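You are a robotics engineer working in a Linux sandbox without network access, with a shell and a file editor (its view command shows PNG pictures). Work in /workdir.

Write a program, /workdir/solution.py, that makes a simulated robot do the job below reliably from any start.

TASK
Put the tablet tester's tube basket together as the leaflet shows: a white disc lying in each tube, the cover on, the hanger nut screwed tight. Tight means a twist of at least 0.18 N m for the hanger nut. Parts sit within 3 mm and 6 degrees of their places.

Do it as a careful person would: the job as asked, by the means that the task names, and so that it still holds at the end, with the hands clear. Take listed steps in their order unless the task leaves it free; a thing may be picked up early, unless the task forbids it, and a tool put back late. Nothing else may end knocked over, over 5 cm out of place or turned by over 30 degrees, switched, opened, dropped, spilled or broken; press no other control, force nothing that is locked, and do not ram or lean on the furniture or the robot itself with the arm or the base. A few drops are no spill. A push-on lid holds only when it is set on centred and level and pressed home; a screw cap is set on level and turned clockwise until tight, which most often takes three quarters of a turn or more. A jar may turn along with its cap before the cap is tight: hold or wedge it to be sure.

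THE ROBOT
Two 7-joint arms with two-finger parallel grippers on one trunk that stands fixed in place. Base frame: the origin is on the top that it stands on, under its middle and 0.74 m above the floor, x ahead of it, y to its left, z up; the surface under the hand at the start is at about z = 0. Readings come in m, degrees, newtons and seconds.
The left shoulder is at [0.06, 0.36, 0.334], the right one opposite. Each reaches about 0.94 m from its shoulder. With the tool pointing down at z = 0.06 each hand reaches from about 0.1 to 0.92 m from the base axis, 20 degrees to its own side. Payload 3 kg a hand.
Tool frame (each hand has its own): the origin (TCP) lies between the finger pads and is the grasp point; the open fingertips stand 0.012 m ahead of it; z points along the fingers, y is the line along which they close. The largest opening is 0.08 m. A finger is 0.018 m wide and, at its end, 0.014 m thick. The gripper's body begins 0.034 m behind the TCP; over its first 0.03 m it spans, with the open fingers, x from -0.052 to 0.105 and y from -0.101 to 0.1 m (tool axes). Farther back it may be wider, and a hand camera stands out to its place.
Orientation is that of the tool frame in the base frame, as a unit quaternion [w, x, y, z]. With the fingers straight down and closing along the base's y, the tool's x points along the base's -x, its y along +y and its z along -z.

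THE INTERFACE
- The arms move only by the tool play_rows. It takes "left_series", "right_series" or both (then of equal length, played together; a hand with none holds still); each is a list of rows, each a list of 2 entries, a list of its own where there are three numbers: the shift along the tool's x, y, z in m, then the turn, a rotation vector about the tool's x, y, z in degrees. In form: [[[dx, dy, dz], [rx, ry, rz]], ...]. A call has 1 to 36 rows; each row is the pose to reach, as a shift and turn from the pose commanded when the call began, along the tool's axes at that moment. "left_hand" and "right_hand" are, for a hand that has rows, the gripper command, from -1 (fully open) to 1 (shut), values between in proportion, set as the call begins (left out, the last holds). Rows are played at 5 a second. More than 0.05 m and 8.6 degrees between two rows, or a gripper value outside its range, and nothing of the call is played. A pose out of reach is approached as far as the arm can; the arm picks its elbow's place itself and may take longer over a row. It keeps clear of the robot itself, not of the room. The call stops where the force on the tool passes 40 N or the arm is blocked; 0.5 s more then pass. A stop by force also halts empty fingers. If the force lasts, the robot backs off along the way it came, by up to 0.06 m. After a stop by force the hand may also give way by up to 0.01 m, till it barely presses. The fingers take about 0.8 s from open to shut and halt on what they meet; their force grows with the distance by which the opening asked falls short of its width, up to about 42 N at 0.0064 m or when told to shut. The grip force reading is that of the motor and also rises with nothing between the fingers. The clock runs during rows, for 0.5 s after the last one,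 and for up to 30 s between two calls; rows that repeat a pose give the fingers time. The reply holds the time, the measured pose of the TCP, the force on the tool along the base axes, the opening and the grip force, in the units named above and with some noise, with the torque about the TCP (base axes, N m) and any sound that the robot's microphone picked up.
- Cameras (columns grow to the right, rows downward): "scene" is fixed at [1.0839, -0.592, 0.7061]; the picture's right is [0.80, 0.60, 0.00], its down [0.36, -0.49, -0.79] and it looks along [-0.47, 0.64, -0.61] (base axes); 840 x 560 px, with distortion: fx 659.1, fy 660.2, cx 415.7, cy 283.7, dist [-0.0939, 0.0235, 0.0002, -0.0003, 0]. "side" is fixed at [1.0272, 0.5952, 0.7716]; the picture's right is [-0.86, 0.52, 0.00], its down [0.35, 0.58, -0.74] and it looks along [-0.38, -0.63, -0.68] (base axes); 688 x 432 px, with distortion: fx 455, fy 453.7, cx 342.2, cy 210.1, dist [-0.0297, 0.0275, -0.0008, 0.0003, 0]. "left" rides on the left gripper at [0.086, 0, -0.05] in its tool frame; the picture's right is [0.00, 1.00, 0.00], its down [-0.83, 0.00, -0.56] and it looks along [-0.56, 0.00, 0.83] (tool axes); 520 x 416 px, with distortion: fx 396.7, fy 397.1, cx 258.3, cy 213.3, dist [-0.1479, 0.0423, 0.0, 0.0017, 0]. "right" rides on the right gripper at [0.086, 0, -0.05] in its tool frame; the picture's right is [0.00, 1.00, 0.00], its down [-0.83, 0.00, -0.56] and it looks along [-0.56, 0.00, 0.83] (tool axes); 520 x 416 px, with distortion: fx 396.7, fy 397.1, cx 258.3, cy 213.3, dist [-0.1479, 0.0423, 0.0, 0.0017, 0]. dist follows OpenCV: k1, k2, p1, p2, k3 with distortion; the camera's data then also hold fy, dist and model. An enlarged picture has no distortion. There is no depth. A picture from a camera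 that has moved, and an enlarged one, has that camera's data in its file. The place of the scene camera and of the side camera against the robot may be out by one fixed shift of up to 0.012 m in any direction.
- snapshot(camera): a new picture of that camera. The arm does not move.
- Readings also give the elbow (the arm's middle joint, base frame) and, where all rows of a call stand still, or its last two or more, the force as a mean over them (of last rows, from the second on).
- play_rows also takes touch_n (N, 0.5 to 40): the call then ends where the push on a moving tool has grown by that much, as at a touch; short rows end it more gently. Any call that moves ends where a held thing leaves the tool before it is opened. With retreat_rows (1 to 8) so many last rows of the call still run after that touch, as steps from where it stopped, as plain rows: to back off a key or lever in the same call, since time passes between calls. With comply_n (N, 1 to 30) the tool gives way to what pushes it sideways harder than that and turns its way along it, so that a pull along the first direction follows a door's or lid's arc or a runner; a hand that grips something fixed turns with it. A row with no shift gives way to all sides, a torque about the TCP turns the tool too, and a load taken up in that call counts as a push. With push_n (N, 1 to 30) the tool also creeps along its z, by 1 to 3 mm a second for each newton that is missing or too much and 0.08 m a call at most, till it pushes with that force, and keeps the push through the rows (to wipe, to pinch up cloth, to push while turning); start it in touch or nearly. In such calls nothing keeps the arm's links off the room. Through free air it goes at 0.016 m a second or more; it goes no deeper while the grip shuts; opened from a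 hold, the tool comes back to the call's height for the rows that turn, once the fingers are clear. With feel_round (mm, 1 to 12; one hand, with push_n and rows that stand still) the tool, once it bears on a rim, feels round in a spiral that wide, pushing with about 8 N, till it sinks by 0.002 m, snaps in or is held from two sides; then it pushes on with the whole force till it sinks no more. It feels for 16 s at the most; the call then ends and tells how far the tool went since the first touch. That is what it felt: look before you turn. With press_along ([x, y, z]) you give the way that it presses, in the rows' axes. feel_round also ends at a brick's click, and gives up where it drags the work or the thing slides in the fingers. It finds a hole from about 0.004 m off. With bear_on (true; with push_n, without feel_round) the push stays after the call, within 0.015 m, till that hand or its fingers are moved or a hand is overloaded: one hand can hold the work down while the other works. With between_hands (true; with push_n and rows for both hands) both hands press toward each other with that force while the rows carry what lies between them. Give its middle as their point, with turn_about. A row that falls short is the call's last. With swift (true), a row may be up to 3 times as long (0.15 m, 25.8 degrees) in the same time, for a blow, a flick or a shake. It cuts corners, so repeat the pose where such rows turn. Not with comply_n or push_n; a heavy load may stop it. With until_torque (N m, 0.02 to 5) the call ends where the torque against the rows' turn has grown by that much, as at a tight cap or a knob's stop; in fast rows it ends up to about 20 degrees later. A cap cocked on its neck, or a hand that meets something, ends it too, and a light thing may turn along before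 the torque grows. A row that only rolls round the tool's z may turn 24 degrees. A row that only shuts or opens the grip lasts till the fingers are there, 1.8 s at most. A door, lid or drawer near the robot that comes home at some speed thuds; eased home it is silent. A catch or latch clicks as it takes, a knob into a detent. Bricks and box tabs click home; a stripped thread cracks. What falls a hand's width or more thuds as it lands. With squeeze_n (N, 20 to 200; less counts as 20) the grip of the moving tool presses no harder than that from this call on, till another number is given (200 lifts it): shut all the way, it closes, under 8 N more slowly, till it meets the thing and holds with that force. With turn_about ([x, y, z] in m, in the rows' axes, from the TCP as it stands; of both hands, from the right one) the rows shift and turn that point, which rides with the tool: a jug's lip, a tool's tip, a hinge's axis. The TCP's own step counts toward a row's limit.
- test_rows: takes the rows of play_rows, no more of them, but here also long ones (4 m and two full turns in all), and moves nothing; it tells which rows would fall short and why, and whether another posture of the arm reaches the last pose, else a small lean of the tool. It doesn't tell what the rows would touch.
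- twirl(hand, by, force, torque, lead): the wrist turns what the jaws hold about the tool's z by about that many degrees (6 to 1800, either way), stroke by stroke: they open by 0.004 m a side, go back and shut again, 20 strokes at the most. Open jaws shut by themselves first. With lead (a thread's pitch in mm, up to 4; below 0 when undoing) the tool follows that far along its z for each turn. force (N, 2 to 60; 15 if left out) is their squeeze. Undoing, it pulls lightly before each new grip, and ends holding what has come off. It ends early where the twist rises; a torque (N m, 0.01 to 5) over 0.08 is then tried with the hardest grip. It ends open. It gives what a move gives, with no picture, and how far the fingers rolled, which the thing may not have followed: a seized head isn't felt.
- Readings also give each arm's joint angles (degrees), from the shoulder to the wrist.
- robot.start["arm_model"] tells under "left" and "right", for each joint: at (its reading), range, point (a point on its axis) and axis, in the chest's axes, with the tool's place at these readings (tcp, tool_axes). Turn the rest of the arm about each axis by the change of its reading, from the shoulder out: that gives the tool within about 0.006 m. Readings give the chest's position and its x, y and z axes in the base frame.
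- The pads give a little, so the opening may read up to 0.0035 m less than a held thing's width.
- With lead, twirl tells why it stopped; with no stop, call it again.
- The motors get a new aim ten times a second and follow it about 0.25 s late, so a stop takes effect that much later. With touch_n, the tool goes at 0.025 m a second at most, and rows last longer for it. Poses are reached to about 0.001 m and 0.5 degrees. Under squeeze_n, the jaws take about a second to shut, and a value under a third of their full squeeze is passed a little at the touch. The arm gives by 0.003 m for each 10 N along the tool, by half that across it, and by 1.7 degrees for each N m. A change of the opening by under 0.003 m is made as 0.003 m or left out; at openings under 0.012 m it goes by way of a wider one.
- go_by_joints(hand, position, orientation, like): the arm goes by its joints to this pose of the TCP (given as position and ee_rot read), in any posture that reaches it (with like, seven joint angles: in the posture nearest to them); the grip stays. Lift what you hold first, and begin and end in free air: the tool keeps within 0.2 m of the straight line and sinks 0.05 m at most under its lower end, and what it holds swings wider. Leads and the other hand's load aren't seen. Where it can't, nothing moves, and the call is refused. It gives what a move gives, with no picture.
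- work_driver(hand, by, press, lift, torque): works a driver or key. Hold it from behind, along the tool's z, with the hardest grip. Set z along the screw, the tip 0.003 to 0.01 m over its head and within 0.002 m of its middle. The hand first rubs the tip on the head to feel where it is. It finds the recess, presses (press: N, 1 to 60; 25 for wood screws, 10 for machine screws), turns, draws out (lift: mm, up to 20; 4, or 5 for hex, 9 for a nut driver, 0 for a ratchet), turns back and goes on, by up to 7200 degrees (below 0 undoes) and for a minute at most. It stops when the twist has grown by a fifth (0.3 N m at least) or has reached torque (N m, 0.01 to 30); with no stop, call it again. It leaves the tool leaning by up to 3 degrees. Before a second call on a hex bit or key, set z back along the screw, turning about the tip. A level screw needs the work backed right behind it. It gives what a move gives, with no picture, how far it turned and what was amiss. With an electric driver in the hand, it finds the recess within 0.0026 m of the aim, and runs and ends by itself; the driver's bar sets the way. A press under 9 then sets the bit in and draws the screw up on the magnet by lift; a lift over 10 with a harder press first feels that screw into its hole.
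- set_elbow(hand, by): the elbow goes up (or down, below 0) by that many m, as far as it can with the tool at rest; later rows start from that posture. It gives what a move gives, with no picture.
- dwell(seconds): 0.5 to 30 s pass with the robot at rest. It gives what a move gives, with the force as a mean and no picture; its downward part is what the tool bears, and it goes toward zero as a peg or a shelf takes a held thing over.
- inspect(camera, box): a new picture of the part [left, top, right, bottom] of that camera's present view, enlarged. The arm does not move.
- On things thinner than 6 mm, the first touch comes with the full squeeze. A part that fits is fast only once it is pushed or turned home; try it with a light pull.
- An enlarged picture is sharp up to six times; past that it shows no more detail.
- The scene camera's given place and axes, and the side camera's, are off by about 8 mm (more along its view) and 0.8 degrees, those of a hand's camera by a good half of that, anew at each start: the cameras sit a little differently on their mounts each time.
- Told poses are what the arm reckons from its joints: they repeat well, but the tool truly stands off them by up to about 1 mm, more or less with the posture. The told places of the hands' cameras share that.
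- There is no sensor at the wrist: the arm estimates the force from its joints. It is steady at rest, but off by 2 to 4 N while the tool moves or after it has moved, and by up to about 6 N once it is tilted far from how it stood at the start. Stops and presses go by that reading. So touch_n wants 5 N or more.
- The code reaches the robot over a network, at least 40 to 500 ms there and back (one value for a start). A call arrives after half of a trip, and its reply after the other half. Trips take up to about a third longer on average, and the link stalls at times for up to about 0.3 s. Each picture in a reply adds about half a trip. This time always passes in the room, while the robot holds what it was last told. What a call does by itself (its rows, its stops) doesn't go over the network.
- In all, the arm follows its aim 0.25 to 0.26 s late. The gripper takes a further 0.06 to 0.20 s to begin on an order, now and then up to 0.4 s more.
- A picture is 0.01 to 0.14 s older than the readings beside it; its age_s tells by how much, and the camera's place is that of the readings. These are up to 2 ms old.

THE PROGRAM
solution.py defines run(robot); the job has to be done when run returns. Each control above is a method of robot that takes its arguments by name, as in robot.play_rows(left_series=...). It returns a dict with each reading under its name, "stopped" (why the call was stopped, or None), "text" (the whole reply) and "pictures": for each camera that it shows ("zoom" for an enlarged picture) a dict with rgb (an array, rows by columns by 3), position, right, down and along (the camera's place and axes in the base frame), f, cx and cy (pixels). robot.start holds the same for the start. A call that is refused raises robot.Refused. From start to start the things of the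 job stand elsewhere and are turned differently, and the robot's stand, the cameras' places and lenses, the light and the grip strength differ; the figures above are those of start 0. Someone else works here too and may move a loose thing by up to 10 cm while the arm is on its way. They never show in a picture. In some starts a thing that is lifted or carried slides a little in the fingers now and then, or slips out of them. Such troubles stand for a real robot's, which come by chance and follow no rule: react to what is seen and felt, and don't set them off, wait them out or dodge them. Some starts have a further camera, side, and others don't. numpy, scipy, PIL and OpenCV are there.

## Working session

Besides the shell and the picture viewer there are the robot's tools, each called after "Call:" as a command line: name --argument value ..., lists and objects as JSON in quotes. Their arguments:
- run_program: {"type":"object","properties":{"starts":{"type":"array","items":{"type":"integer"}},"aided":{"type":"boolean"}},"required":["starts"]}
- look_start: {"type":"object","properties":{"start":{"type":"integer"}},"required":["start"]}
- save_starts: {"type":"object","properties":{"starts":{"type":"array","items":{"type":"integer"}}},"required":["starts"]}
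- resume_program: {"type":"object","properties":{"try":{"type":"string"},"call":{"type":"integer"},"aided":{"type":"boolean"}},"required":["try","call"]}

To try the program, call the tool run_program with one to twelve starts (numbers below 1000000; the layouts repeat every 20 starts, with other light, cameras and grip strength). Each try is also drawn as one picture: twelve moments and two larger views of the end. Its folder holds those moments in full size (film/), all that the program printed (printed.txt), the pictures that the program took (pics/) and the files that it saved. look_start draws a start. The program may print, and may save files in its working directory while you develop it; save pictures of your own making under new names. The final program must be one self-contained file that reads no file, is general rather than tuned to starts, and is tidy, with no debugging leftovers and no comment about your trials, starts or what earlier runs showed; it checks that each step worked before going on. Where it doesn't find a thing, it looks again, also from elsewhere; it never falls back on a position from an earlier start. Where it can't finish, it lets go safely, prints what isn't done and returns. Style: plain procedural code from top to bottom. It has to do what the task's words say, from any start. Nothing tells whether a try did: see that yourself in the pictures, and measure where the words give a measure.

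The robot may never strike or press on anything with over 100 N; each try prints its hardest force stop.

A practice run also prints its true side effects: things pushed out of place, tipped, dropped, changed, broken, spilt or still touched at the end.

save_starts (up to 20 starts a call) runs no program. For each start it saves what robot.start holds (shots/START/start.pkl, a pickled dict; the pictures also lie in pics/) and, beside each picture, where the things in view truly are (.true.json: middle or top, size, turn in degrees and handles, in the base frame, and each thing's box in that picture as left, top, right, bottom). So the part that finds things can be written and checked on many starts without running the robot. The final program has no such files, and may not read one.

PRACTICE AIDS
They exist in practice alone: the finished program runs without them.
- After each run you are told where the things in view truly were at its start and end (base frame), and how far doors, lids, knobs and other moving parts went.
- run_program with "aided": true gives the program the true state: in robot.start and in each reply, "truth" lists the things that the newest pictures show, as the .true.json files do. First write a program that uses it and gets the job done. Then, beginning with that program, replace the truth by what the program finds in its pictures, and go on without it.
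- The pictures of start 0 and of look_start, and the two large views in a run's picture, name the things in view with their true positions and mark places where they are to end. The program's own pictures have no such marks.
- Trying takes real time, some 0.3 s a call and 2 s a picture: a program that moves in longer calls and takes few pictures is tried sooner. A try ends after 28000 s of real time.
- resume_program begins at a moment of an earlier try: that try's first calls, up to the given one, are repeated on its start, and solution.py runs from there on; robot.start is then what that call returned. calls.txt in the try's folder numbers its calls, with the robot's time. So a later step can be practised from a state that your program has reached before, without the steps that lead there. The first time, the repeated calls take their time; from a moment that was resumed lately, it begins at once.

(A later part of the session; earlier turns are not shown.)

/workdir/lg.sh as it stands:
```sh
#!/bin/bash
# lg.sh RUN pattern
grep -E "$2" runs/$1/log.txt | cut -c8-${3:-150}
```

```bash
cd /workdir && cat src/70_build.py
```

```text
# ---------------------------------------------------------------- putting the basket together

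# The heights of a part's foot over the base's at which its aim is checked on the way down.
CHECK_HEIGHTS = {"spacer": (128, 112), "plate": (128, 112), "tube": (128, 90, 60), "disc": (128, 88),
                 "cover": (128, 112), "nut": (128, 112)}
# Less high than this over its seat, a disc is in its tube's mouth and the nut is on the post, not on top of them.
DEEP_ENOUGH = {"disc": 76.0 * MM, "nut": 7.6 * MM}


def basket_points():
    circle = 47 * MM * heading(30.0 * np.arange(12))
    heights = (0.05, 0.085) if has("tube") else (0.005, 0.055) if has("plate") else (0.005, 0.015)
    return carry(S["basket"], np.r_[circle + heights[0] * UP, circle + heights[1] * UP, [0.11 * UP]])


def bulk_as_solids(kind):
    """Solids that take in all that a part may hide."""
    sizes = [] if kind == "tube" else bulk_of(kind)
    return [(0.0, 0.0, foot - MM, top + MM, radius + 1.5 * MM, (), 0.0) for radius, foot, top in sizes]


def see_basket(views, screens=(), spins=(0.0,)):
    """Find the basket again; it stands loose on the mat."""
    start, model, prior = level(S["basket"], S["basket"][2, 3]), basket_model(), stiffness(3 * MM, 0.5 * MM, 0.1, 2.0)
    for reach in (2.5 * MM, 6 * MM):
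        pose, support = max((fit(model, start @ frame([0, 0, 0], turn(UP, spin)), views, reach, prior, screens)
                             for spin in spins), key=lambda found: found[1])
        if support > 0.5:
            break
        spins = (*spins, -8.0, -4.0, 4.0, 8.0)
    log("basket", support, "change", difference(pose, start) * [1e3, 1e3, 1e3, 57.3, 57.3, 57.3])  # dev
    if support < 0.35:
        raise Trouble("the basket is not where it was")
    S["basket"] = pose


def see_seat(kind, number, view, screens):
    """Where the part has to enter. The plate and the tubes have some play, so their own edges decide."""
    host = {"tube": ("plate", 0), "disc": ("tube", number)}.get(kind)
    if host is None:
        return S["basket"] @ seat_of(kind, number)
    start = S["basket"] @ seat_of(*host)
    model = TUBE_MOUTH if kind == "disc" else MODELS["plate"]
    pose, support = fit(model, start, [view], 0.9 * MM, stiffness(0.7 * MM, 0.1 * MM, 0.05, 1.0), screens)
    log("seat", support, "change", difference(pose, start) * [1e3, 1e3, 1e3, 57.3, 57.3, 57.3])  # dev
    return (pose if support > 0.3 else start) @ invert(seat_of(*host)) @ seat_of(kind, number)


def basket_cylinders():
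    """What the fingers have to keep clear of inside the basket."""
    found = [(S["basket"], 5 * MM, 0.0, 107 * MM)] + [(S["basket"] @ frame(rod), 3 * MM, 0.0, 66 * MM) for rod in RODS]
    return found + [(S["basket"] @ seat_of(kind, number), *size) for kind, number in S["fitted"] for size in bulk_of(kind)]


def tool_over(seat, in_hand, spin, rise):
    """The tool pose that has the held part so far over its seat, with the tool turned by spin against the seat."""
    straight = swing(in_hand[:3, 2], -UP)
    rotation = seat[:3, :3] @ posture(spin) @ straight
    return frame(carry(seat, rise * UP) - rotation @ in_hand[:3, 3], rotation)


def spin_for_plate(in_hand, near):
    """The tool's turn against the seat, nearest to this one, at which the plate's small holes are over the rods."""
    return near - wrap(bearing((tool_over(np.eye(4), in_hand, near, 0.0) @ in_hand)[:3, 0]), 120.0)


def lowest_rise(hand, seat, spin, cylinders):
    """How far over its seat the part is when the hand can go no lower, or None where it can't get near."""
    held = S["held"][hand]
    opening = GRIPS[held["kind"]][0] + 7 * MM
    least = {"spacer": 20.0, "disc": 70.0}.get(held["kind"], 0.0)
    for rise in (least + np.arange(0.0, 14.0, 0.5)) * MM:
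        if min(hand_room(tool_over(seat, held["in hand"], spin, rise), opening, cylinders)) > 0:
            return rise
    return None


def plan_entry(hand, kind, number):
    """The turn of the tool that lets the part be taken lowest."""
    seat, in_hand = S["basket"] @ seat_of(kind, number), S["held"][hand]["in hand"]
    cylinders, options = basket_cylinders() + obstacles(basket=False), []
    spins = [spin_for_plate(in_hand, near) for near in (0, 120, 240)] if kind == "plate" else range(0, 360, 15)
    for spin in spins:
        tools = [tool_over(seat, in_hand, spin, (height - SEAT_HEIGHTS[kind]) * MM) for height in (140.0, 85.0)]
        rise = lowest_rise(hand, seat, spin, cylinders) if all(arm_fits(hand, tool) for tool in tools) else None
        if rise is not None:
            pads = hand_room(tool_over(seat, in_hand, spin, rise), GRIPS[kind][0] + 7 * MM, cylinders)[0]
            ahead = angles_of(hand, tools[0])[0] / 40 if kind == "nut" else 0.0
            options.append((rise / MM + effort_to(hand, tools[0]) - min(pads, 4 * MM) / MM - ahead, spin))
    if not options:
        raise Trouble(f"the {hand} hand can't get over the basket")
    return min(options)[1]


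def askew(held):
    return angle_between(held["in hand"][:3, 2], -UP) > 6.0


def aim(hand, kind, number, spin, heights):
    """Bring the held part down to just over its entry, steering by the camera. Gives its seat and the tool's turn."""
    held, seat = S["held"][hand], None
    for stage, rise in enumerate((np.array(heights) - SEAT_HEIGHTS[kind]) * MM):
        if stage:
            move(hand, tool_over(seat, held["in hand"], spin, rise), pace=0.5, touch_n=8.0)
        for _ in range(3):
            view = whole = look_at(hand, np.r_[basket_points(), held_points(hand)], 3 * MM)
            if kind == "disc" and stage:
                view = look_at(hand, np.r_[held_points(hand), held_points(hand) - 0.015 * UP])
            see_held(hand, view)
            screens = [(bulk_as_solids(kind), view["tool"] @ held["in hand"])]
            see_basket([whole], screens)
            seat = see_seat(kind, number, view, screens)
            if askew(held):
                return seat, spin
            spin = spin_for_plate(held["in hand"], spin) if kind == "plate" else spin
            tool = tool_over(seat, held["in hand"], spin, rise)
            miss = difference(view["tool"] @ held["in hand"], tool @ held["in hand"])
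            log("aim", kind, number, rise * 1e3, "miss", miss * [1e3, 1e3, 1e3, 57.3, 57.3, 57.3], "yaw", angles_of(hand, tool)[0])  # dev
            move(hand, tool, pace=0.5)
            if norm(miss[:2]) < 1.5 * MM and norm(miss[3:]) < np.radians(1.5):
                break
    return seat, spin


def enter(hand, kind, number):
    """Lower the held part into its place, as far as the fingers can follow it. Where it catches, aim again.
    Gives whether it went in."""
    held, spin, heights = S["held"][hand], plan_entry(hand, kind, number), CHECK_HEIGHTS[kind]
    over = lambda seat, height: tool_over(seat, held["in hand"], spin, (height - SEAT_HEIGHTS[kind]) * MM)
    travel(hand, over(S["basket"] @ seat_of(kind, number), heights[0]))
    for _ in range(3):
        seat, spin = aim(hand, kind, number, spin, heights)
        rise = None if askew(held) else lowest_rise(hand, seat, spin, basket_cylinders())
        if rise is None:
            return False
        short = lower(hand, tool_over(seat, held["in hand"], spin, rise + 0.3 * MM))
        log("enter", kind, number, "rise", rise * 1e3, "short", short * 1e3, S["now"][hand + "_ft_force"])  # dev
        check_grip(hand)
        if kind in ("disc", "nut"):
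            see_held(hand, look_at(hand, held_points(hand)))
            pose = S["tool"][hand] @ held["in hand"]
            log("foot", (pose[2, 3] - seat[2, 3]) * 1e3, tilt_of(pose))  # dev
            if pose[2, 3] - seat[2, 3] < DEEP_ENOUGH[kind] and tilt_of(pose) < 4.0:
                return True
        elif short < 1.8 * MM:
            return True
        heights = heights[-1:]
        move(hand, shifted(S["aim"][hand], (over(seat, heights[0]) - S["aim"][hand])[2, 3] * UP), pace=0.4)
    return False


def view_from_above(hand, place, turned):
    """A picture of the basket from straight over a place, with the hand turned by about so much from how it is."""
    yaw = angles_of(hand, S["aim"][hand])[0] + turned
    for more in (0, 30, -30, 60, -60, 90, -90, 135, -135, 180):
        tool = viewpoint(hand, place, yaw + more, 18.0, 0.30, 16.0)
        if arm_fits(hand, tool):
            travel(hand, tool)
            return look_at(hand, basket_points(), 3 * MM)
    raise Trouble(f"the {hand} hand can't look into the tubes")


def disc_in_basket(hand, number):
    """Where a tube's disc is: flat on its bottom, stuck in its mouth, or (None) neither."""
    for turned in (0.0, 50.0):
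        see_basket([view_from_above(hand, (S["basket"] @ seat_of("disc", number))[:3, 3], turned)])
        seat = S["basket"] @ seat_of("disc", number)
        mouth = carry(seat, 78 * MM * UP)
        view = look_at(hand, [seat[:3, 3], mouth], 26 * MM)
        on_top, backing = see_disc(view, [shifted(seat, MODELS["tube"]["height"] * UP)], 18 * MM)
        if backing > 0.6 and on_top[2, 3] > mouth[2] - 12 * MM:
            return on_top
        prior = stiffness(1.0 * MM, 0.3 * MM, 0.5, 5.0)
        support = fit(DISC_FACE, find_holes(view, seat, 2 * MM), [view], 0.6 * MM, prior, finest=0.25 * MM)[1]
        log("disc at bottom", number, support, "on top", backing, on_top[2, 3] * 1e3, against("disc", seat))  # dev
        if support > 0.42:
            return seat
        leanings = [unit(UP + slope * heading(yaw)) for slope in (0.4, 0.8, 1.3) for yaw in range(0, 360, 30)]
        pose, support = see_disc(view, [resting("disc", mouth, axis, mouth[2]) for axis in leanings], 5 * MM)
        log("disc in mouth", number, support, tilt_of(pose), against("disc", pose))  # dev
        if support > 0.6:
            return pose
    return None


def part_in_basket(hand, kind, number):
    """Where a part is in the basket: in its seat, caught somewhere above it, or (None) not there."""
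    if kind == "disc":
        return disc_in_basket(hand, number)
    model = TUBE_MOUTH if kind == "tube" else MODELS[kind]
    rises = np.arange(0.0, {"spacer": 62.0, "plate": 26.0, "tube": 18.0}.get(kind, 14.0), 4.0) * MM
    for again in (False, True):
        seat = S["basket"] @ seat_of(kind, number)
        points = np.r_[basket_points(), carry(shifted(seat, rises[-1] * UP), part_points(kind))]
        if again:
            views = views_round(hand, carry(seat, MODELS[kind]["height"] * UP), points, 2)
        elif norm((S["aim"][hand] - seat)[:2, 3]) < 0.03:
            move(hand, lifted(hand, S["aim"][hand], TRAVEL + 0.02 * (kind == "nut")))
            views = [look_at(hand, points, 3 * MM)]
        else:
            continue
        for view in views:
            see_basket([view], [(bulk_as_solids(kind), seat)])
            seat = S["basket"] @ seat_of(kind, number)
            pose, support = best_fit(model, [shifted(seat, rise * UP) for rise in rises], [view], 2.0 * MM,
                                     stiffness(0.7 * MM, 2 * MM, 0.1 if kind == "tube" else 1.0, 1.5), 0.35 * MM)
            log("check", kind, number, support, difference(pose, seat) * [1e3, 1e3, 1e3, 57.3, 57.3, 57.3], against(kind, seat))  # dev
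            if support > 0.52:
                return pose
    return None


def take_back(hand, kind, pose):
    """Grip a part that sticks above its seat, and draw it up."""
    (width, top, depth), options = GRIPS[kind], []
    cylinders, opening = basket_cylinders() + obstacles(basket=False), width + 7 * MM
    leaning = tilt_of(pose) > 8.0
    spot = middle_of(kind, pose) if leaning else carry(pose, (top - depth) * UP)
    for yaw in bearing(pose[:3, 2]) + (np.array([0, 180, 12, -12, 168, 192]) if leaning else np.arange(0, 360, 15)):
        for higher in np.arange(0.0, 4.0, 0.5):
            tool = frame(spot + (TIP + higher * MM) * UP, posture(yaw))
            if min(hand_room(tool, opening, cylinders)) > 0 and arm_fits(hand, tool):
                options.append((higher + effort_to(hand, tool) + leaning * abs(wrap(yaw - bearing(pose[:3, 2]), 180)), tool))
                break
    if not options:
        raise Trouble(f"the {kind} sticks where the {hand} hand can't get at it")
    tool = min(options, key=lambda option: option[0])[1]
    travel(hand, shifted(tool, 0.02 * UP), **{hand + "_hand": 1.0 - opening / 0.04})
    lower(hand, tool)
    close_on(hand, kind, pose)
    move(hand, lifted(hand, S["aim"][hand], TRAVEL), pace=0.4)
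    see_held(hand, look_at(hand, held_points(hand)))


def check_place(hand, kind, number):
    """Look at a part's place in the basket. A part that is home is noted, one that sticks is taken back.
    Gives whether there was one."""
    pose = part_in_basket(hand, kind, number)
    if pose is None:
        return False
    if pose[2, 3] - (S["basket"] @ seat_of(kind, number))[2, 3] < (DEEP_ENOUGH["nut"] if kind == "nut" else 2.5 * MM):
        S["fitted"] = [step for step in STEPS if step in S["fitted"] or step == (kind, number)]
    else:
        take_back(hand, kind, pose)
    return True


# ---------------------------------------------------------------- the nut

# Pads that slip round the nut under this squeeze and push leave it at 0.3 N m or more, where 0.18 make it tight.
LAST_SQUEEZE, LAST_PUSH = 30.0, 27.0
TWIST = 0.35  # N m, at which the strokes before the last one end


def stroke(hand, degrees, push, **limit):
    """Turn the gripped nut clockwise, bearing down on it so that the basket can't turn along.
    Gives how far the hand turned."""
    start = S["aim"][hand]
    axis = frame((start @ S["held"][hand]["in hand"])[:3, 3])
    angles = np.r_[0.0, np.linspace(0.0, degrees, int(np.ceil(degrees / 8.0)) + 1)]
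    stopped = play(hand, [axis @ frame([0, 0, 0], turn(UP, -angle)) @ invert(axis) @ start for angle in angles],
                   push_n=push, **limit)
    log("stroke", bool(stopped), angles_of(hand, start)[0] - angles_of(hand, S["tool"][hand])[0], start[:3, 3] * 1e3, S["tool"][hand][:3, 3] * 1e3, S["now"][hand + "_ft_force"], S["now"][hand + "_wrist_torque"][2], opening_of(hand) * 1e3)  # dev
    if not stopped:
        S["aim"][hand] = shifted(S["tool"][hand], -ARM_GIVE * push * UP)
        play(hand, [S["tool"][hand]] * 3)
    check_grip(hand)
    return angles_of(hand, start)[0] - angles_of(hand, S["tool"][hand])[0]


def over_nut(nut, yaw, rise=0.0):
    return frame(nut[:3, 3] + (GRIPS["nut"][1] - GRIPS["nut"][2] + TIP + rise) * UP, posture(yaw))


def stroke_range(hand):
    """The tool's yaws at which it can turn the nut, from the start of a stroke to its end."""
    seat, runs = S["basket"] @ seat_of("nut", 0), [[]]
    for yaw in azimuth(hand, seat[:3, 3]) - 45.0 * SIDE[hand] + np.arange(108.0, -109.0, -12.0):
        tool = over_nut(seat, yaw)
        if hand_room(tool, 0.04, obstacles(basket=False))[1] > 5 * MM and arm_fits(hand, tool):
            runs[-1].append(yaw)
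        else:
            runs.append([])
    return max(runs, key=len)


def start_thread(hand):
    """Give the nut, which has just been set on the post, a first turn so that it stays there."""
    S["nut tried"] = True
    yaw = angles_of(hand, S["aim"][hand])[0]
    set_fingers(hand, 0.0, squeeze_n=HARD_SQUEEZE)
    stroke(hand, np.clip(yaw - min(stroke_range(hand), default=yaw), 24.0, 200.0), 12.0, until_torque=TWIST)


def ring_bearing(view, nut):
    """Which way the nut's ring stands, from the outline of its brass."""
    yaws, angles = np.arange(0.0, 180.0, 1.5), np.radians(np.arange(-50.0, 231.0, 10.0))[None, :, None]
    points = nut[:3, 3] + 35 * MM * UP + 7.4 * MM * (heading(yaws)[:, None] * np.cos(angles) + UP * np.sin(angles))
    along = UP * np.cos(angles) - heading(yaws)[:, None] * np.sin(angles)
    across, brass = unit(np.cross(along, points - camera_of(view)[:3, 3])), edge_image(view, 1.0, True)[..., 0]
    shows = sum(sign * sample(brass, project(view, points + offset * MM * across)[0]).mean(axis=1)
                for offset, sign in ((-2.7, -1), (-1.3, 1), (1.3, 1), (2.7, -1)))
    return yaws[ndimage.gaussian_filter1d(shows, 2.0, mode="wrap").argmax()]


def see_nut(hand, yaw, expected):
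    """Raise the open hand, turn it to this yaw and look at the nut on its post. Gives the nut's pose, its height
    over its seat and its ring's turn against the base."""
    above = shifted(S["aim"][hand], (over_nut(expected, yaw, 0.04) - S["aim"][hand])[2, 3] * UP)
    play(hand, path_between(hand, S["aim"][hand], above, 0.6) + [above])
    move(hand, over_nut(expected, yaw, 0.04), pace=1.3)
    view = look_at(hand, np.r_[basket_points(), carry(expected, part_points("nut"))], 3 * MM)
    see_basket([view], [(bulk_as_solids("nut"), expected)], np.arange(4.0, -45.0, -4.0))
    seat = S["basket"] @ seat_of("nut", 0)
    poses = [frame(np.r_[seat[:2, 3], expected[2, 3] + rise * MM]) for rise in (0, -3, 3)]
    pose, support = best_fit(MODELS["nut"], poses, [view], 2.0 * MM, stiffness(0.3 * MM, 2 * MM, 0.2, 1.0), 0.35 * MM)
    ring = ring_bearing(view, pose) - bearing(seat[:3, 0])
    log("nut on post", support, pose[:3, 3] * 1e3, "rise", (pose[2, 3] - seat[2, 3]) * 1e3, "ring", ring % 180, "base", bearing(seat[:3, 0]), against("nut", pose), [t["yaw"] for t in S.get("dev truth") or [] if t["name"][-3:] in ("ase", "nut")])  # dev
    if support < 0.45:
        raise Trouble("the nut is not on its post")
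    return pose, pose[2, 3] - seat[2, 3], ring


def turn_nut(hand, nut, yaw, degrees, squeeze, push, **limit):
    """One stroke: down till the palm rests on the ring, so that the push can't slide the fingers; grip, turn, let go."""
    move(hand, over_nut(nut, yaw, 4 * MM), pace=0.6)
    lower(hand, over_nut(nut, yaw, -6 * MM), 6.0)
    try:
        close_on(hand, "nut", nut, squeeze)
        turned = stroke(hand, degrees, push, **limit)
        nut[:2, 3] = S["basket"][:2, 3] = S["tool"][hand][:2, 3]
        return turned
    finally:
        S["held"][hand] = None
        set_fingers(hand, GRIPS["nut"][0] + 14 * MM)


def screw_tight():
    """Screw the nut down, stroke by stroke. The twist is only estimated, so when it ends a stroke a last one has to
    show that the nut, on its seat, no longer follows the hand."""
    hand = max(hands_for(dict(pose=S["basket"])), key=lambda hand: len(stroke_range(hand)))
    yaws = stroke_range(hand)
    if len(yaws) < 7:
        raise Trouble("no hand has room to turn the nut")
    nut, whole = shifted(S["basket"] @ seat_of("nut", 0), 3 * MM * UP), yaws[0] - yaws[-1]
    travel(hand, over_nut(nut, yaws[0], 0.04), **{hand + "_hand": 1.0 - (GRIPS["nut"][0] + 14 * MM) / 0.04})
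    nut, gap, ring = see_nut(hand, yaws[0], nut)
    last = False
    for _ in range(int(3600 / whole) + 8):
        if last:
            turned = turn_nut(hand, nut, yaws[0], 72.0, LAST_SQUEEZE, LAST_PUSH)
        else:
            turned = turn_nut(hand, nut, yaws[0], whole, HARD_SQUEEZE, 20.0, until_torque=TWIST)
        before = ring
        nut, gap, ring = see_nut(hand, yaws[0], nut)
        lags = abs(wrap(turned - (before - ring), 180.0)) > 27.0
        log("lag", wrap(turned - (before - ring), 180.0), last)  # dev
        if last and lags:
            if gap > 1.5 * MM:
                raise Trouble("the nut jams above its seat")
            S["tight"] = True
            return
        last = not last and (lags or (turned < whole - 5.0 and gap < 1.5 * MM))
    raise Trouble("the nut does not get tight")
```

```bash
cd /workdir && ./lg.sh 030_start53 "stroke|lag|nut on|TROUBLE" 220; echo; ./lg.sh 030_start59 "stroke|lag|nut on|TROUBLE" 220
```

```text
c118 v47 TROUBLE the right arm was stopped on its way
c491 v177 TROUBLE the left arm was stopped on its way
c583 v213 TROUBLE the left arm was stopped on its way
c676 v244 stroke False 130.53 [605.37 -49.50 126.80] [606.20 -48.90 126.43] [-3.60 -2.20 14.70] 0.02 25.30
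c686 v246 nut on post 0.84 [606.00 -49.14 112.47] rise 5.68 ring 1.40 base 82.60  [82.00]
c690 v246 stroke False 215.74 [605.73 -49.42 123.03] [607.80 -48.40 122.43] [-8.40 -1.40 18.30] -0.18 24.80
c695 v247 nut on post 0.91 [607.21 -48.55 111.75] rise 5.01 ring 144.51 base 81.99  [82.00]
c695 v247 lag -1.15 False
c699 v247 stroke False 216.13 [607.26 -48.40 122.53] [608.60 -48.00 121.73] [-8.20 -4.00 22.10] -0.02 24.80
c704 v248 nut on post 0.85 [608.50 -47.80 111.49] rise 4.64 ring 103.41 base 81.09  [81.00]
c704 v248 lag -4.86 False
c708 v248 stroke False 215.86 [609.00 -47.77 121.83] [609.00 -47.00 121.33] [-5.50 -5.40 21.30] -0.03 25.10
c713 v249 nut on post 0.86 [609.26 -47.30 110.92] rise 4.05 ring 72.38 base 80.62  [81.00]
c713 v249 lag 4.83 False
c717 v249 stroke False 215.86 [609.87 -47.00 121.30] [609.80 -46.30 120.53] [-7.10 -0.90 19.80] -0.04 25.40
c722 v250 nut on post 0.86 [610.10 -46.98 110.13] rise 3.17 ring 34.98 base 80.52  [80.00]
c722 v250 lag -1.55 False
c726 v250 stroke False 216.10 [610.80 -46.84 120.63] [609.90 -45.60 119.93] [-8.80 -2.50 20.50] 0.02 25.40
c731 v251 nut on post 0.89 [610.98 -46.25 109.56] rise 2.65 ring 8.38 base 80.12  [80.00]
c731 v251 lag 9.50 False
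c735 v251 stroke False 216.10 [611.60 -46.10 120.03] [611.00 -44.80 119.23] [-6.40 -0.80 19.60] -0.19 25.00
c740 v252 nut on post 0.94 [612.00 -45.60 108.83] rise 1.97 ring 149.77 base 79.73  [79.00]
c740 v252 lag -2.51 False
c744 v252 stroke False 216.10 [612.24 -45.41 119.33] [612.60 -44.60 118.83] [-6.90 -3.20 21.10] -0.09 24.80
c749 v253 nut on post 0.91 [612.99 -44.82 108.23] rise 1.39 ring 105.49 base 79.01  [79.00]
c749 v253 lag -8.06 False
c753 v253 stroke False 215.99 [613.57 -44.53 118.63] [613.60 -43.90 118.23] [-6.70 -2.10 17.60] -0.09 25.00
c758 v254 nut on post 0.95 [613.93 -44.29 107.91] rise 1.01 ring 75.90 base 78.60  [79.00]
c758 v254 lag 6.40 False
c762 v254 stroke False 215.99 [614.40 -43.70 118.23] [613.90 -43.00 117.63] [-6.70 -3.90 20.70] -0.13 25.30
c767 v255 nut on post 0.95 [614.55 -42.79 107.19] rise 0.28 ring 38.81 base 78.19  [78.00]
c767 v255 lag -0.99 False
c771 v255 stroke True 127.05 [614.90 -42.80 116.56] [614.20 -43.40 117.53] [-3.40 -2.30 2.10] 0.03 25.40
c775 v256 nut on post 0.95 [614.73 -42.81 107.08] rise -0.09 ring 100.23 base 79.77  [80.00]
c775 v256 lag 8.47 False
c779 v256 stroke False 71.22 [614.80 -42.57 117.33] [615.90 -39.70 118.43] [-11.20 -2.30 28.20] 0.29 25.80
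c784 v257 TROUBLE the basket is not where it was
c852 v286 nut on post 0.92 [611.09 -34.99 107.00] rise -0.21 ring 69.05 base 65.95  [66.00]
c856 v286 stroke True 20.47 [611.80 -34.51 117.43] [614.00 -32.40 117.33] [-1.50 -2.60 -0.10] 0.00 24.80
c860 v287 nut on post 0.94 [613.21 -32.50 106.83] rise -0.29 ring 63.37 base 52.13  [52.00]
c860 v287 lag 14.79 False
c864 v287 stroke False 71.01 [612.94 -32.10 117.07] [615.30 -26.80 118.43] [-4.30 3.20 26.40] 0.24 25.40
c869 v288 nut on post 0.90 [613.23 -23.42 106.97] rise -0.16 ring 62.23 base 38.27  [38.00]
c869 v288 lag 70.37 True

c81 v30 TROUBLE the right arm was stopped on its way
c534 v182 stroke False 136.02 [558.00 -27.20 127.24] [559.40 -26.30 126.74] [-2.90 -4.10 10.70] -0.16 24.70
c544 v184 nut on post 0.86 [558.30 -26.65 112.36] rise 5.23 ring 169.31 base 91.69  [92.00]
c548 v184 stroke False 215.84 [559.07 -26.47 122.18] [558.50 -26.00 121.54] [-3.80 -4.50 18.80] -0.11 25.00
c553 v185 nut on post 0.92 [558.94 -26.16 112.20] rise 4.97 ring 132.24 base 91.26  [91.00]
c553 v185 lag -1.24 False
c557 v185 stroke False 215.95 [559.14 -25.67 121.68] [559.60 -24.80 120.94] [-5.80 -4.60 21.10] -0.01 25.20
c562 v186 nut on post 0.92 [559.94 -25.00 111.53] rise 4.19 ring 98.30 base 90.70  [91.00]
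c562 v186 lag 2.02 False
c566 v186 stroke False 215.73 [559.80 -24.67 120.94] [560.80 -24.00 120.24] [-5.10 -5.30 18.40] 0.04 25.50
c571 v187 nut on post 0.87 [560.68 -24.12 110.63] rise 3.44 ring 56.82 base 90.18  [90.00]
c571 v187 lag -5.75 False
c575 v187 stroke False 216.08 [561.60 -24.33 120.44] [560.70 -23.20 119.74] [-7.20 -2.40 21.80] -0.02 25.20
c580 v188 nut on post 0.86 [561.16 -23.49 110.06] rise 2.87 ring 19.48 base 90.02  [90.00]
c580 v188 lag -1.38 False
c584 v188 stroke False 215.99 [561.93 -23.60 119.64] [561.10 -22.80 118.84] [-5.90 -5.30 21.30] 0.04 24.70
c589 v189 nut on post 0.92 [561.71 -22.94 109.21] rise 2.16 ring 172.87 base 89.63  [90.00]
c589 v189 lag 9.39 False
c593 v189 stroke False 216.09 [561.83 -22.96 119.18] [561.90 -22.30 118.44] [-3.90 -4.00 20.70] -0.02 24.70
c598 v190 nut on post 0.92 [562.69 -22.47 108.93] rise 1.70 ring 138.76 base 89.24  [89.00]
c598 v190 lag 1.98 False
c602 v190 stroke False 215.95 [562.60 -22.40 118.58] [563.80 -22.00 117.94] [-6.40 -5.20 20.50] 0.11 25.00
c607 v191 nut on post 0.96 [563.35 -22.11 108.34] rise 1.12 ring 100.12 base 88.88  [89.00]
c607 v191 lag -2.69 False
c611 v191 stroke False 216.08 [563.43 -22.20 118.04] [564.50 -21.60 117.24] [-4.00 -2.30 20.00] 0.10 25.20
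c616 v192 nut on post 0.92 [564.10 -21.67 107.67] rise 0.47 ring 63.06 base 88.44  [89.00]
c616 v192 lag -0.97 False
c620 v192 stroke False 215.61 [564.70 -21.27 117.44] [564.20 -20.40 116.64] [-5.80 -5.10 19.90] -0.06 25.20
c625 v193 nut on post 0.93 [564.92 -20.81 107.45] rise 0.10 ring 25.83 base 88.17  [88.00]
c625 v193 lag -1.62 False
c629 v193 stroke True 127.02 [565.50 -20.37 116.84] [564.80 -21.90 116.64] [0.10 -2.40 -1.10] 0.03 25.20
c633 v194 nut on post 0.95 [565.36 -20.61 106.99] rise -0.34 ring 81.85 base 89.15  [89.00]
c633 v194 lag 3.04 False
c637 v194 stroke False 71.13 [565.31 -20.48 116.64] [565.90 -18.10 117.54] [-8.30 -2.60 28.00] 0.27 25.70
c642 v195 TROUBLE the basket is not where it was
c676 v209 TROUBLE the basket's base is not to be found
c744 v238 nut on post 0.91 [560.85 -14.16 107.04] rise 0.16 ring 62.66 base 76.84  [77.00]
c748 v238 stroke True 16.40 [561.17 -14.36 116.34] [563.50 -13.60 116.34] [0.10 -1.60 0.20] 0.08 24.70
c752 v239 nut on post 0.91 [563.46 -13.65 107.12] rise -0.00 ring 59.14 base 63.86  [64.00]
c752 v239 lag 12.88 False
c756 v239 stroke False 71.16 [563.50 -13.14 116.34] [564.60 -8.60 117.54] [-5.30 0.90 27.90] 0.38 25.70
c761 v240 nut on post 0.89 [561.33 -5.31 107.36] rise 0.16 ring 57.35 base 50.65  [51.00]
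c761 v240 lag 69.89 True
```

```bash
cd /workdir && cat src/00_head.py | sed -n 1,94p
```

```text
"""Put the disintegration tube basket together: spacer, guide plate, six tubes, six discs, cover, hanger nut.

The hand cameras survey the table and are calibrated on the basket's base. Every part is measured by fitting the
edges of its model to enlarged pictures, once where it lies and once more in the fingers. Parts that lie or lean are
first stood upright on the mat. Lengths are in metres and angles in degrees unless a name says otherwise.
"""
import cv2
import numpy as np
from scipy import ndimage
from scipy.spatial.transform import Rotation

MM = 0.001
UP = np.array([0.0, 0.0, 1.0])
HANDS = ("left", "right")
SIDE = {"left": 1.0, "right": -1.0}
S = {}  # all that is known during one run


class Trouble(Exception):
    """A step went wrong in a way that a fresh look and another attempt may mend."""


# ---------------------------------------------------------------- geometry

def unit(v):
    v = np.asarray(v, float)
    return v / np.maximum(np.linalg.norm(v, axis=-1, keepdims=True), 1e-12)


def norm(v):
    return float(np.linalg.norm(v))


def heading(degrees):
    a = np.radians(degrees)
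    return np.stack([np.cos(a), np.sin(a), 0.0 * a], axis=-1)


def bearing(v):
    return float(np.degrees(np.arctan2(v[1], v[0])))


def wrap(degrees, period=360.0):
    return (degrees + period / 2) % period - period / 2


def angle_between(a, b):
    return float(np.degrees(np.arccos(np.clip(unit(a) @ unit(b), -1.0, 1.0))))


def turn(axis, degrees):
    return Rotation.from_rotvec(unit(axis) * np.radians(degrees)).as_matrix()


def swing(a, b):
    """The smallest rotation that takes direction a to direction b."""
    axis = np.cross(unit(a), unit(b))
    if norm(axis) < 1e-9:
        axis = np.cross(a, [0.6, 0.8, 0.0])
    return turn(axis, angle_between(a, b))


def frame(position, rotation=None):
    T = np.eye(4)
    T[:3, 3] = position
    if rotation is not None:
        T[:3, :3] = rotation
    return T


def invert(T):
    return frame(-T[:3, :3].T @ T[:3, 3], T[:3, :3].T)


def carry(T, points):
    return np.asarray(points, float) @ T[:3, :3].T + T[:3, 3]


def shifted(T, shift):
    return frame(T[:3, 3] + shift, T[:3, :3])


def nudged(T, step):
    """T shifted by step[:3] and turned about its own origin by the rotation vector step[3:] (radians)."""
    return frame(T[:3, 3] + step[:3], Rotation.from_rotvec(step[3:]).as_matrix() @ T[:3, :3])


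def difference(T, T0):
    """The step that nudges T0 to T."""
    return np.r_[T[:3, 3] - T0[:3, 3], Rotation.from_matrix(T[:3, :3] @ T0[:3, :3].T).as_rotvec()]


def tilt_of(T):
    return angle_between(T[:3, 2], UP)
```

```bash
cd /workdir && for s in 41 46 50; do echo "== $s"; ./lg.sh 030_start$s "stroke|lag|nut on|TROUBLE" 200 | tail -n 16; done; grep -n "basket" runs/030_start53/log.txt | sed -n '/c784/,+3p' | head -5
```

```text
== 41
c700 v230 lag 12.13 False
c704 v230 stroke False 216.09 [510.00 9.87 119.47] [509.20 9.30 118.77] [-2.00 4.80 21.30] 0.05 25.10
c709 v231 nut on post 0.87 [510.12 9.32 108.20] rise 1.11 ring 38.51 base 33.49  [154.00]
c709 v231 lag -4.26 False
c713 v231 stroke False 215.85 [510.40 9.60 118.97] [509.80 9.20 118.07] [-1.00 3.10 18.90] -0.02 24.80
c718 v232 nut on post 0.95 [510.67 9.35 107.60] rise 0.51 ring 173.58 base 33.42  [153.00]
c718 v232 lag -9.08 False
c722 v232 stroke False 215.74 [511.06 9.07 118.20] [510.40 8.20 117.67] [-4.30 4.20 18.90] -0.08 25.10
c727 v233 nut on post 0.91 [511.17 8.41 107.18] rise 0.02 ring 142.50 base 33.00  [153.00]
c727 v233 lag 4.67 False
c731 v233 stroke True 110.85 [511.40 8.84 117.67] [512.30 7.90 117.47] [1.50 0.60 1.60] 0.05 25.10
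c735 v234 nut on post 0.91 [511.97 9.38 106.68] rise -0.30 ring 42.29 base 34.21  [154.00]
c735 v234 lag 10.64 False
c739 v234 stroke False 71.27 [511.74 9.43 117.47] [514.10 5.80 117.07] [2.60 -2.10 26.10] 0.28 25.40
c744 v235 nut on post 0.97 [513.79 6.42 106.80] rise -0.17 ring 12.81 base 11.19  [131.00]
c744 v235 lag 42.25 True
== 46
c574 v184 lag 13.29 False
c578 v184 stroke False 215.65 [582.20 67.70 119.32] [584.10 67.30 118.52] [-0.60 4.70 21.50] -0.04 25.10
c583 v185 nut on post 0.89 [583.68 66.89 108.47] rise 0.90 ring 12.36 base 68.64  [69.00]
c583 v185 lag -1.42 False
c587 v185 stroke False 215.79 [584.06 66.91 118.92] [586.40 66.60 118.12] [3.10 0.30 20.50] -0.07 24.80
c592 v186 nut on post 0.97 [585.95 65.21 108.34] rise 0.68 ring 155.41 base 62.09  [62.00]
c592 v186 lag -1.05 False
c596 v186 stroke False 216.10 [585.93 65.30 118.32] [586.90 65.40 117.42] [-4.10 3.40 20.40] -0.01 24.80
c601 v187 nut on post 0.92 [586.66 65.02 107.50] rise -0.20 ring 123.86 base 62.14  [62.00]
c601 v187 lag 4.55 False
c605 v187 stroke True 170.03 [586.87 65.04 117.72] [588.70 65.10 117.12] [0.40 0.80 -0.40] 0.04 24.80
c609 v188 nut on post 0.99 [588.58 65.27 107.16] rise -0.52 ring 150.80 base 60.70  [61.00]
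c609 v188 lag 16.96 False
c613 v188 stroke False 71.45 [588.76 65.24 116.39] [592.00 63.40 117.02] [-1.70 1.20 26.60] 0.29 25.40
c618 v189 nut on post 0.94 [588.99 64.73 107.02] rise -0.47 ring 129.53 base 59.47  [60.00]
c618 v189 lag 50.66 True
== 50
c630 v199 lag -4.58 False
c634 v199 stroke False 215.60 [648.13 -53.00 118.42] [649.30 -53.40 117.82] [-1.10 -1.90 19.90] 0.07 25.30
c639 v200 nut on post 0.92 [648.56 -52.77 107.60] rise -0.28 ring 90.28 base 76.22  [77.00]
c639 v200 lag 0.65 False
c643 v200 stroke True 93.65 [648.70 -52.73 118.12] [648.90 -52.50 117.82] [0.70 -4.00 1.90] 0.18 24.90
c647 v201 nut on post 0.91 [648.92 -52.82 107.61] rise -0.39 ring 0.06 base 77.94  [78.00]
c647 v201 lag 3.43 False
c651 v201 stroke False 71.49 [649.13 -52.63 117.62] [649.90 -53.70 117.52] [-7.90 -6.20 27.70] 0.58 25.60
c656 v202 nut on post 0.90 [649.40 -52.00 107.46] rise -0.60 ring 116.63 base 76.87  [77.00]
c656 v202 lag 8.31 True
c660 v202 stroke True 10.44 [649.67 -51.64 117.55] [650.60 -48.90 117.72] [0.90 -1.30 2.80] 0.26 25.00
c664 v203 nut on post 0.95 [650.18 -49.02 107.41] rise -0.65 ring 113.77 base 69.23  [69.00]
c664 v203 lag 7.58 False
c668 v203 stroke False 71.13 [650.70 -48.57 117.42] [652.50 -49.40 117.42] [-4.30 -5.10 29.00] 0.48 25.50
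c673 v204 nut on post 0.88 [651.65 -47.76 107.50] rise -0.72 ring 116.62 base 46.88  [47.00]
c673 v204 lag 74.49 True
554:1446.4 c784 v257 basket 0.27 change [-0.87 3.15 0.02 -0.00 -0.00 -7.66]
555:1446.4 c784 v257 TROUBLE the basket is not where it was
557:1493.9 c813 v269 find basket [[0.71 [610.45 -34.96 8.98]]]
558:1508.2 c818 v271 basket again 0.59 [610.71 -35.20 9.81]
```

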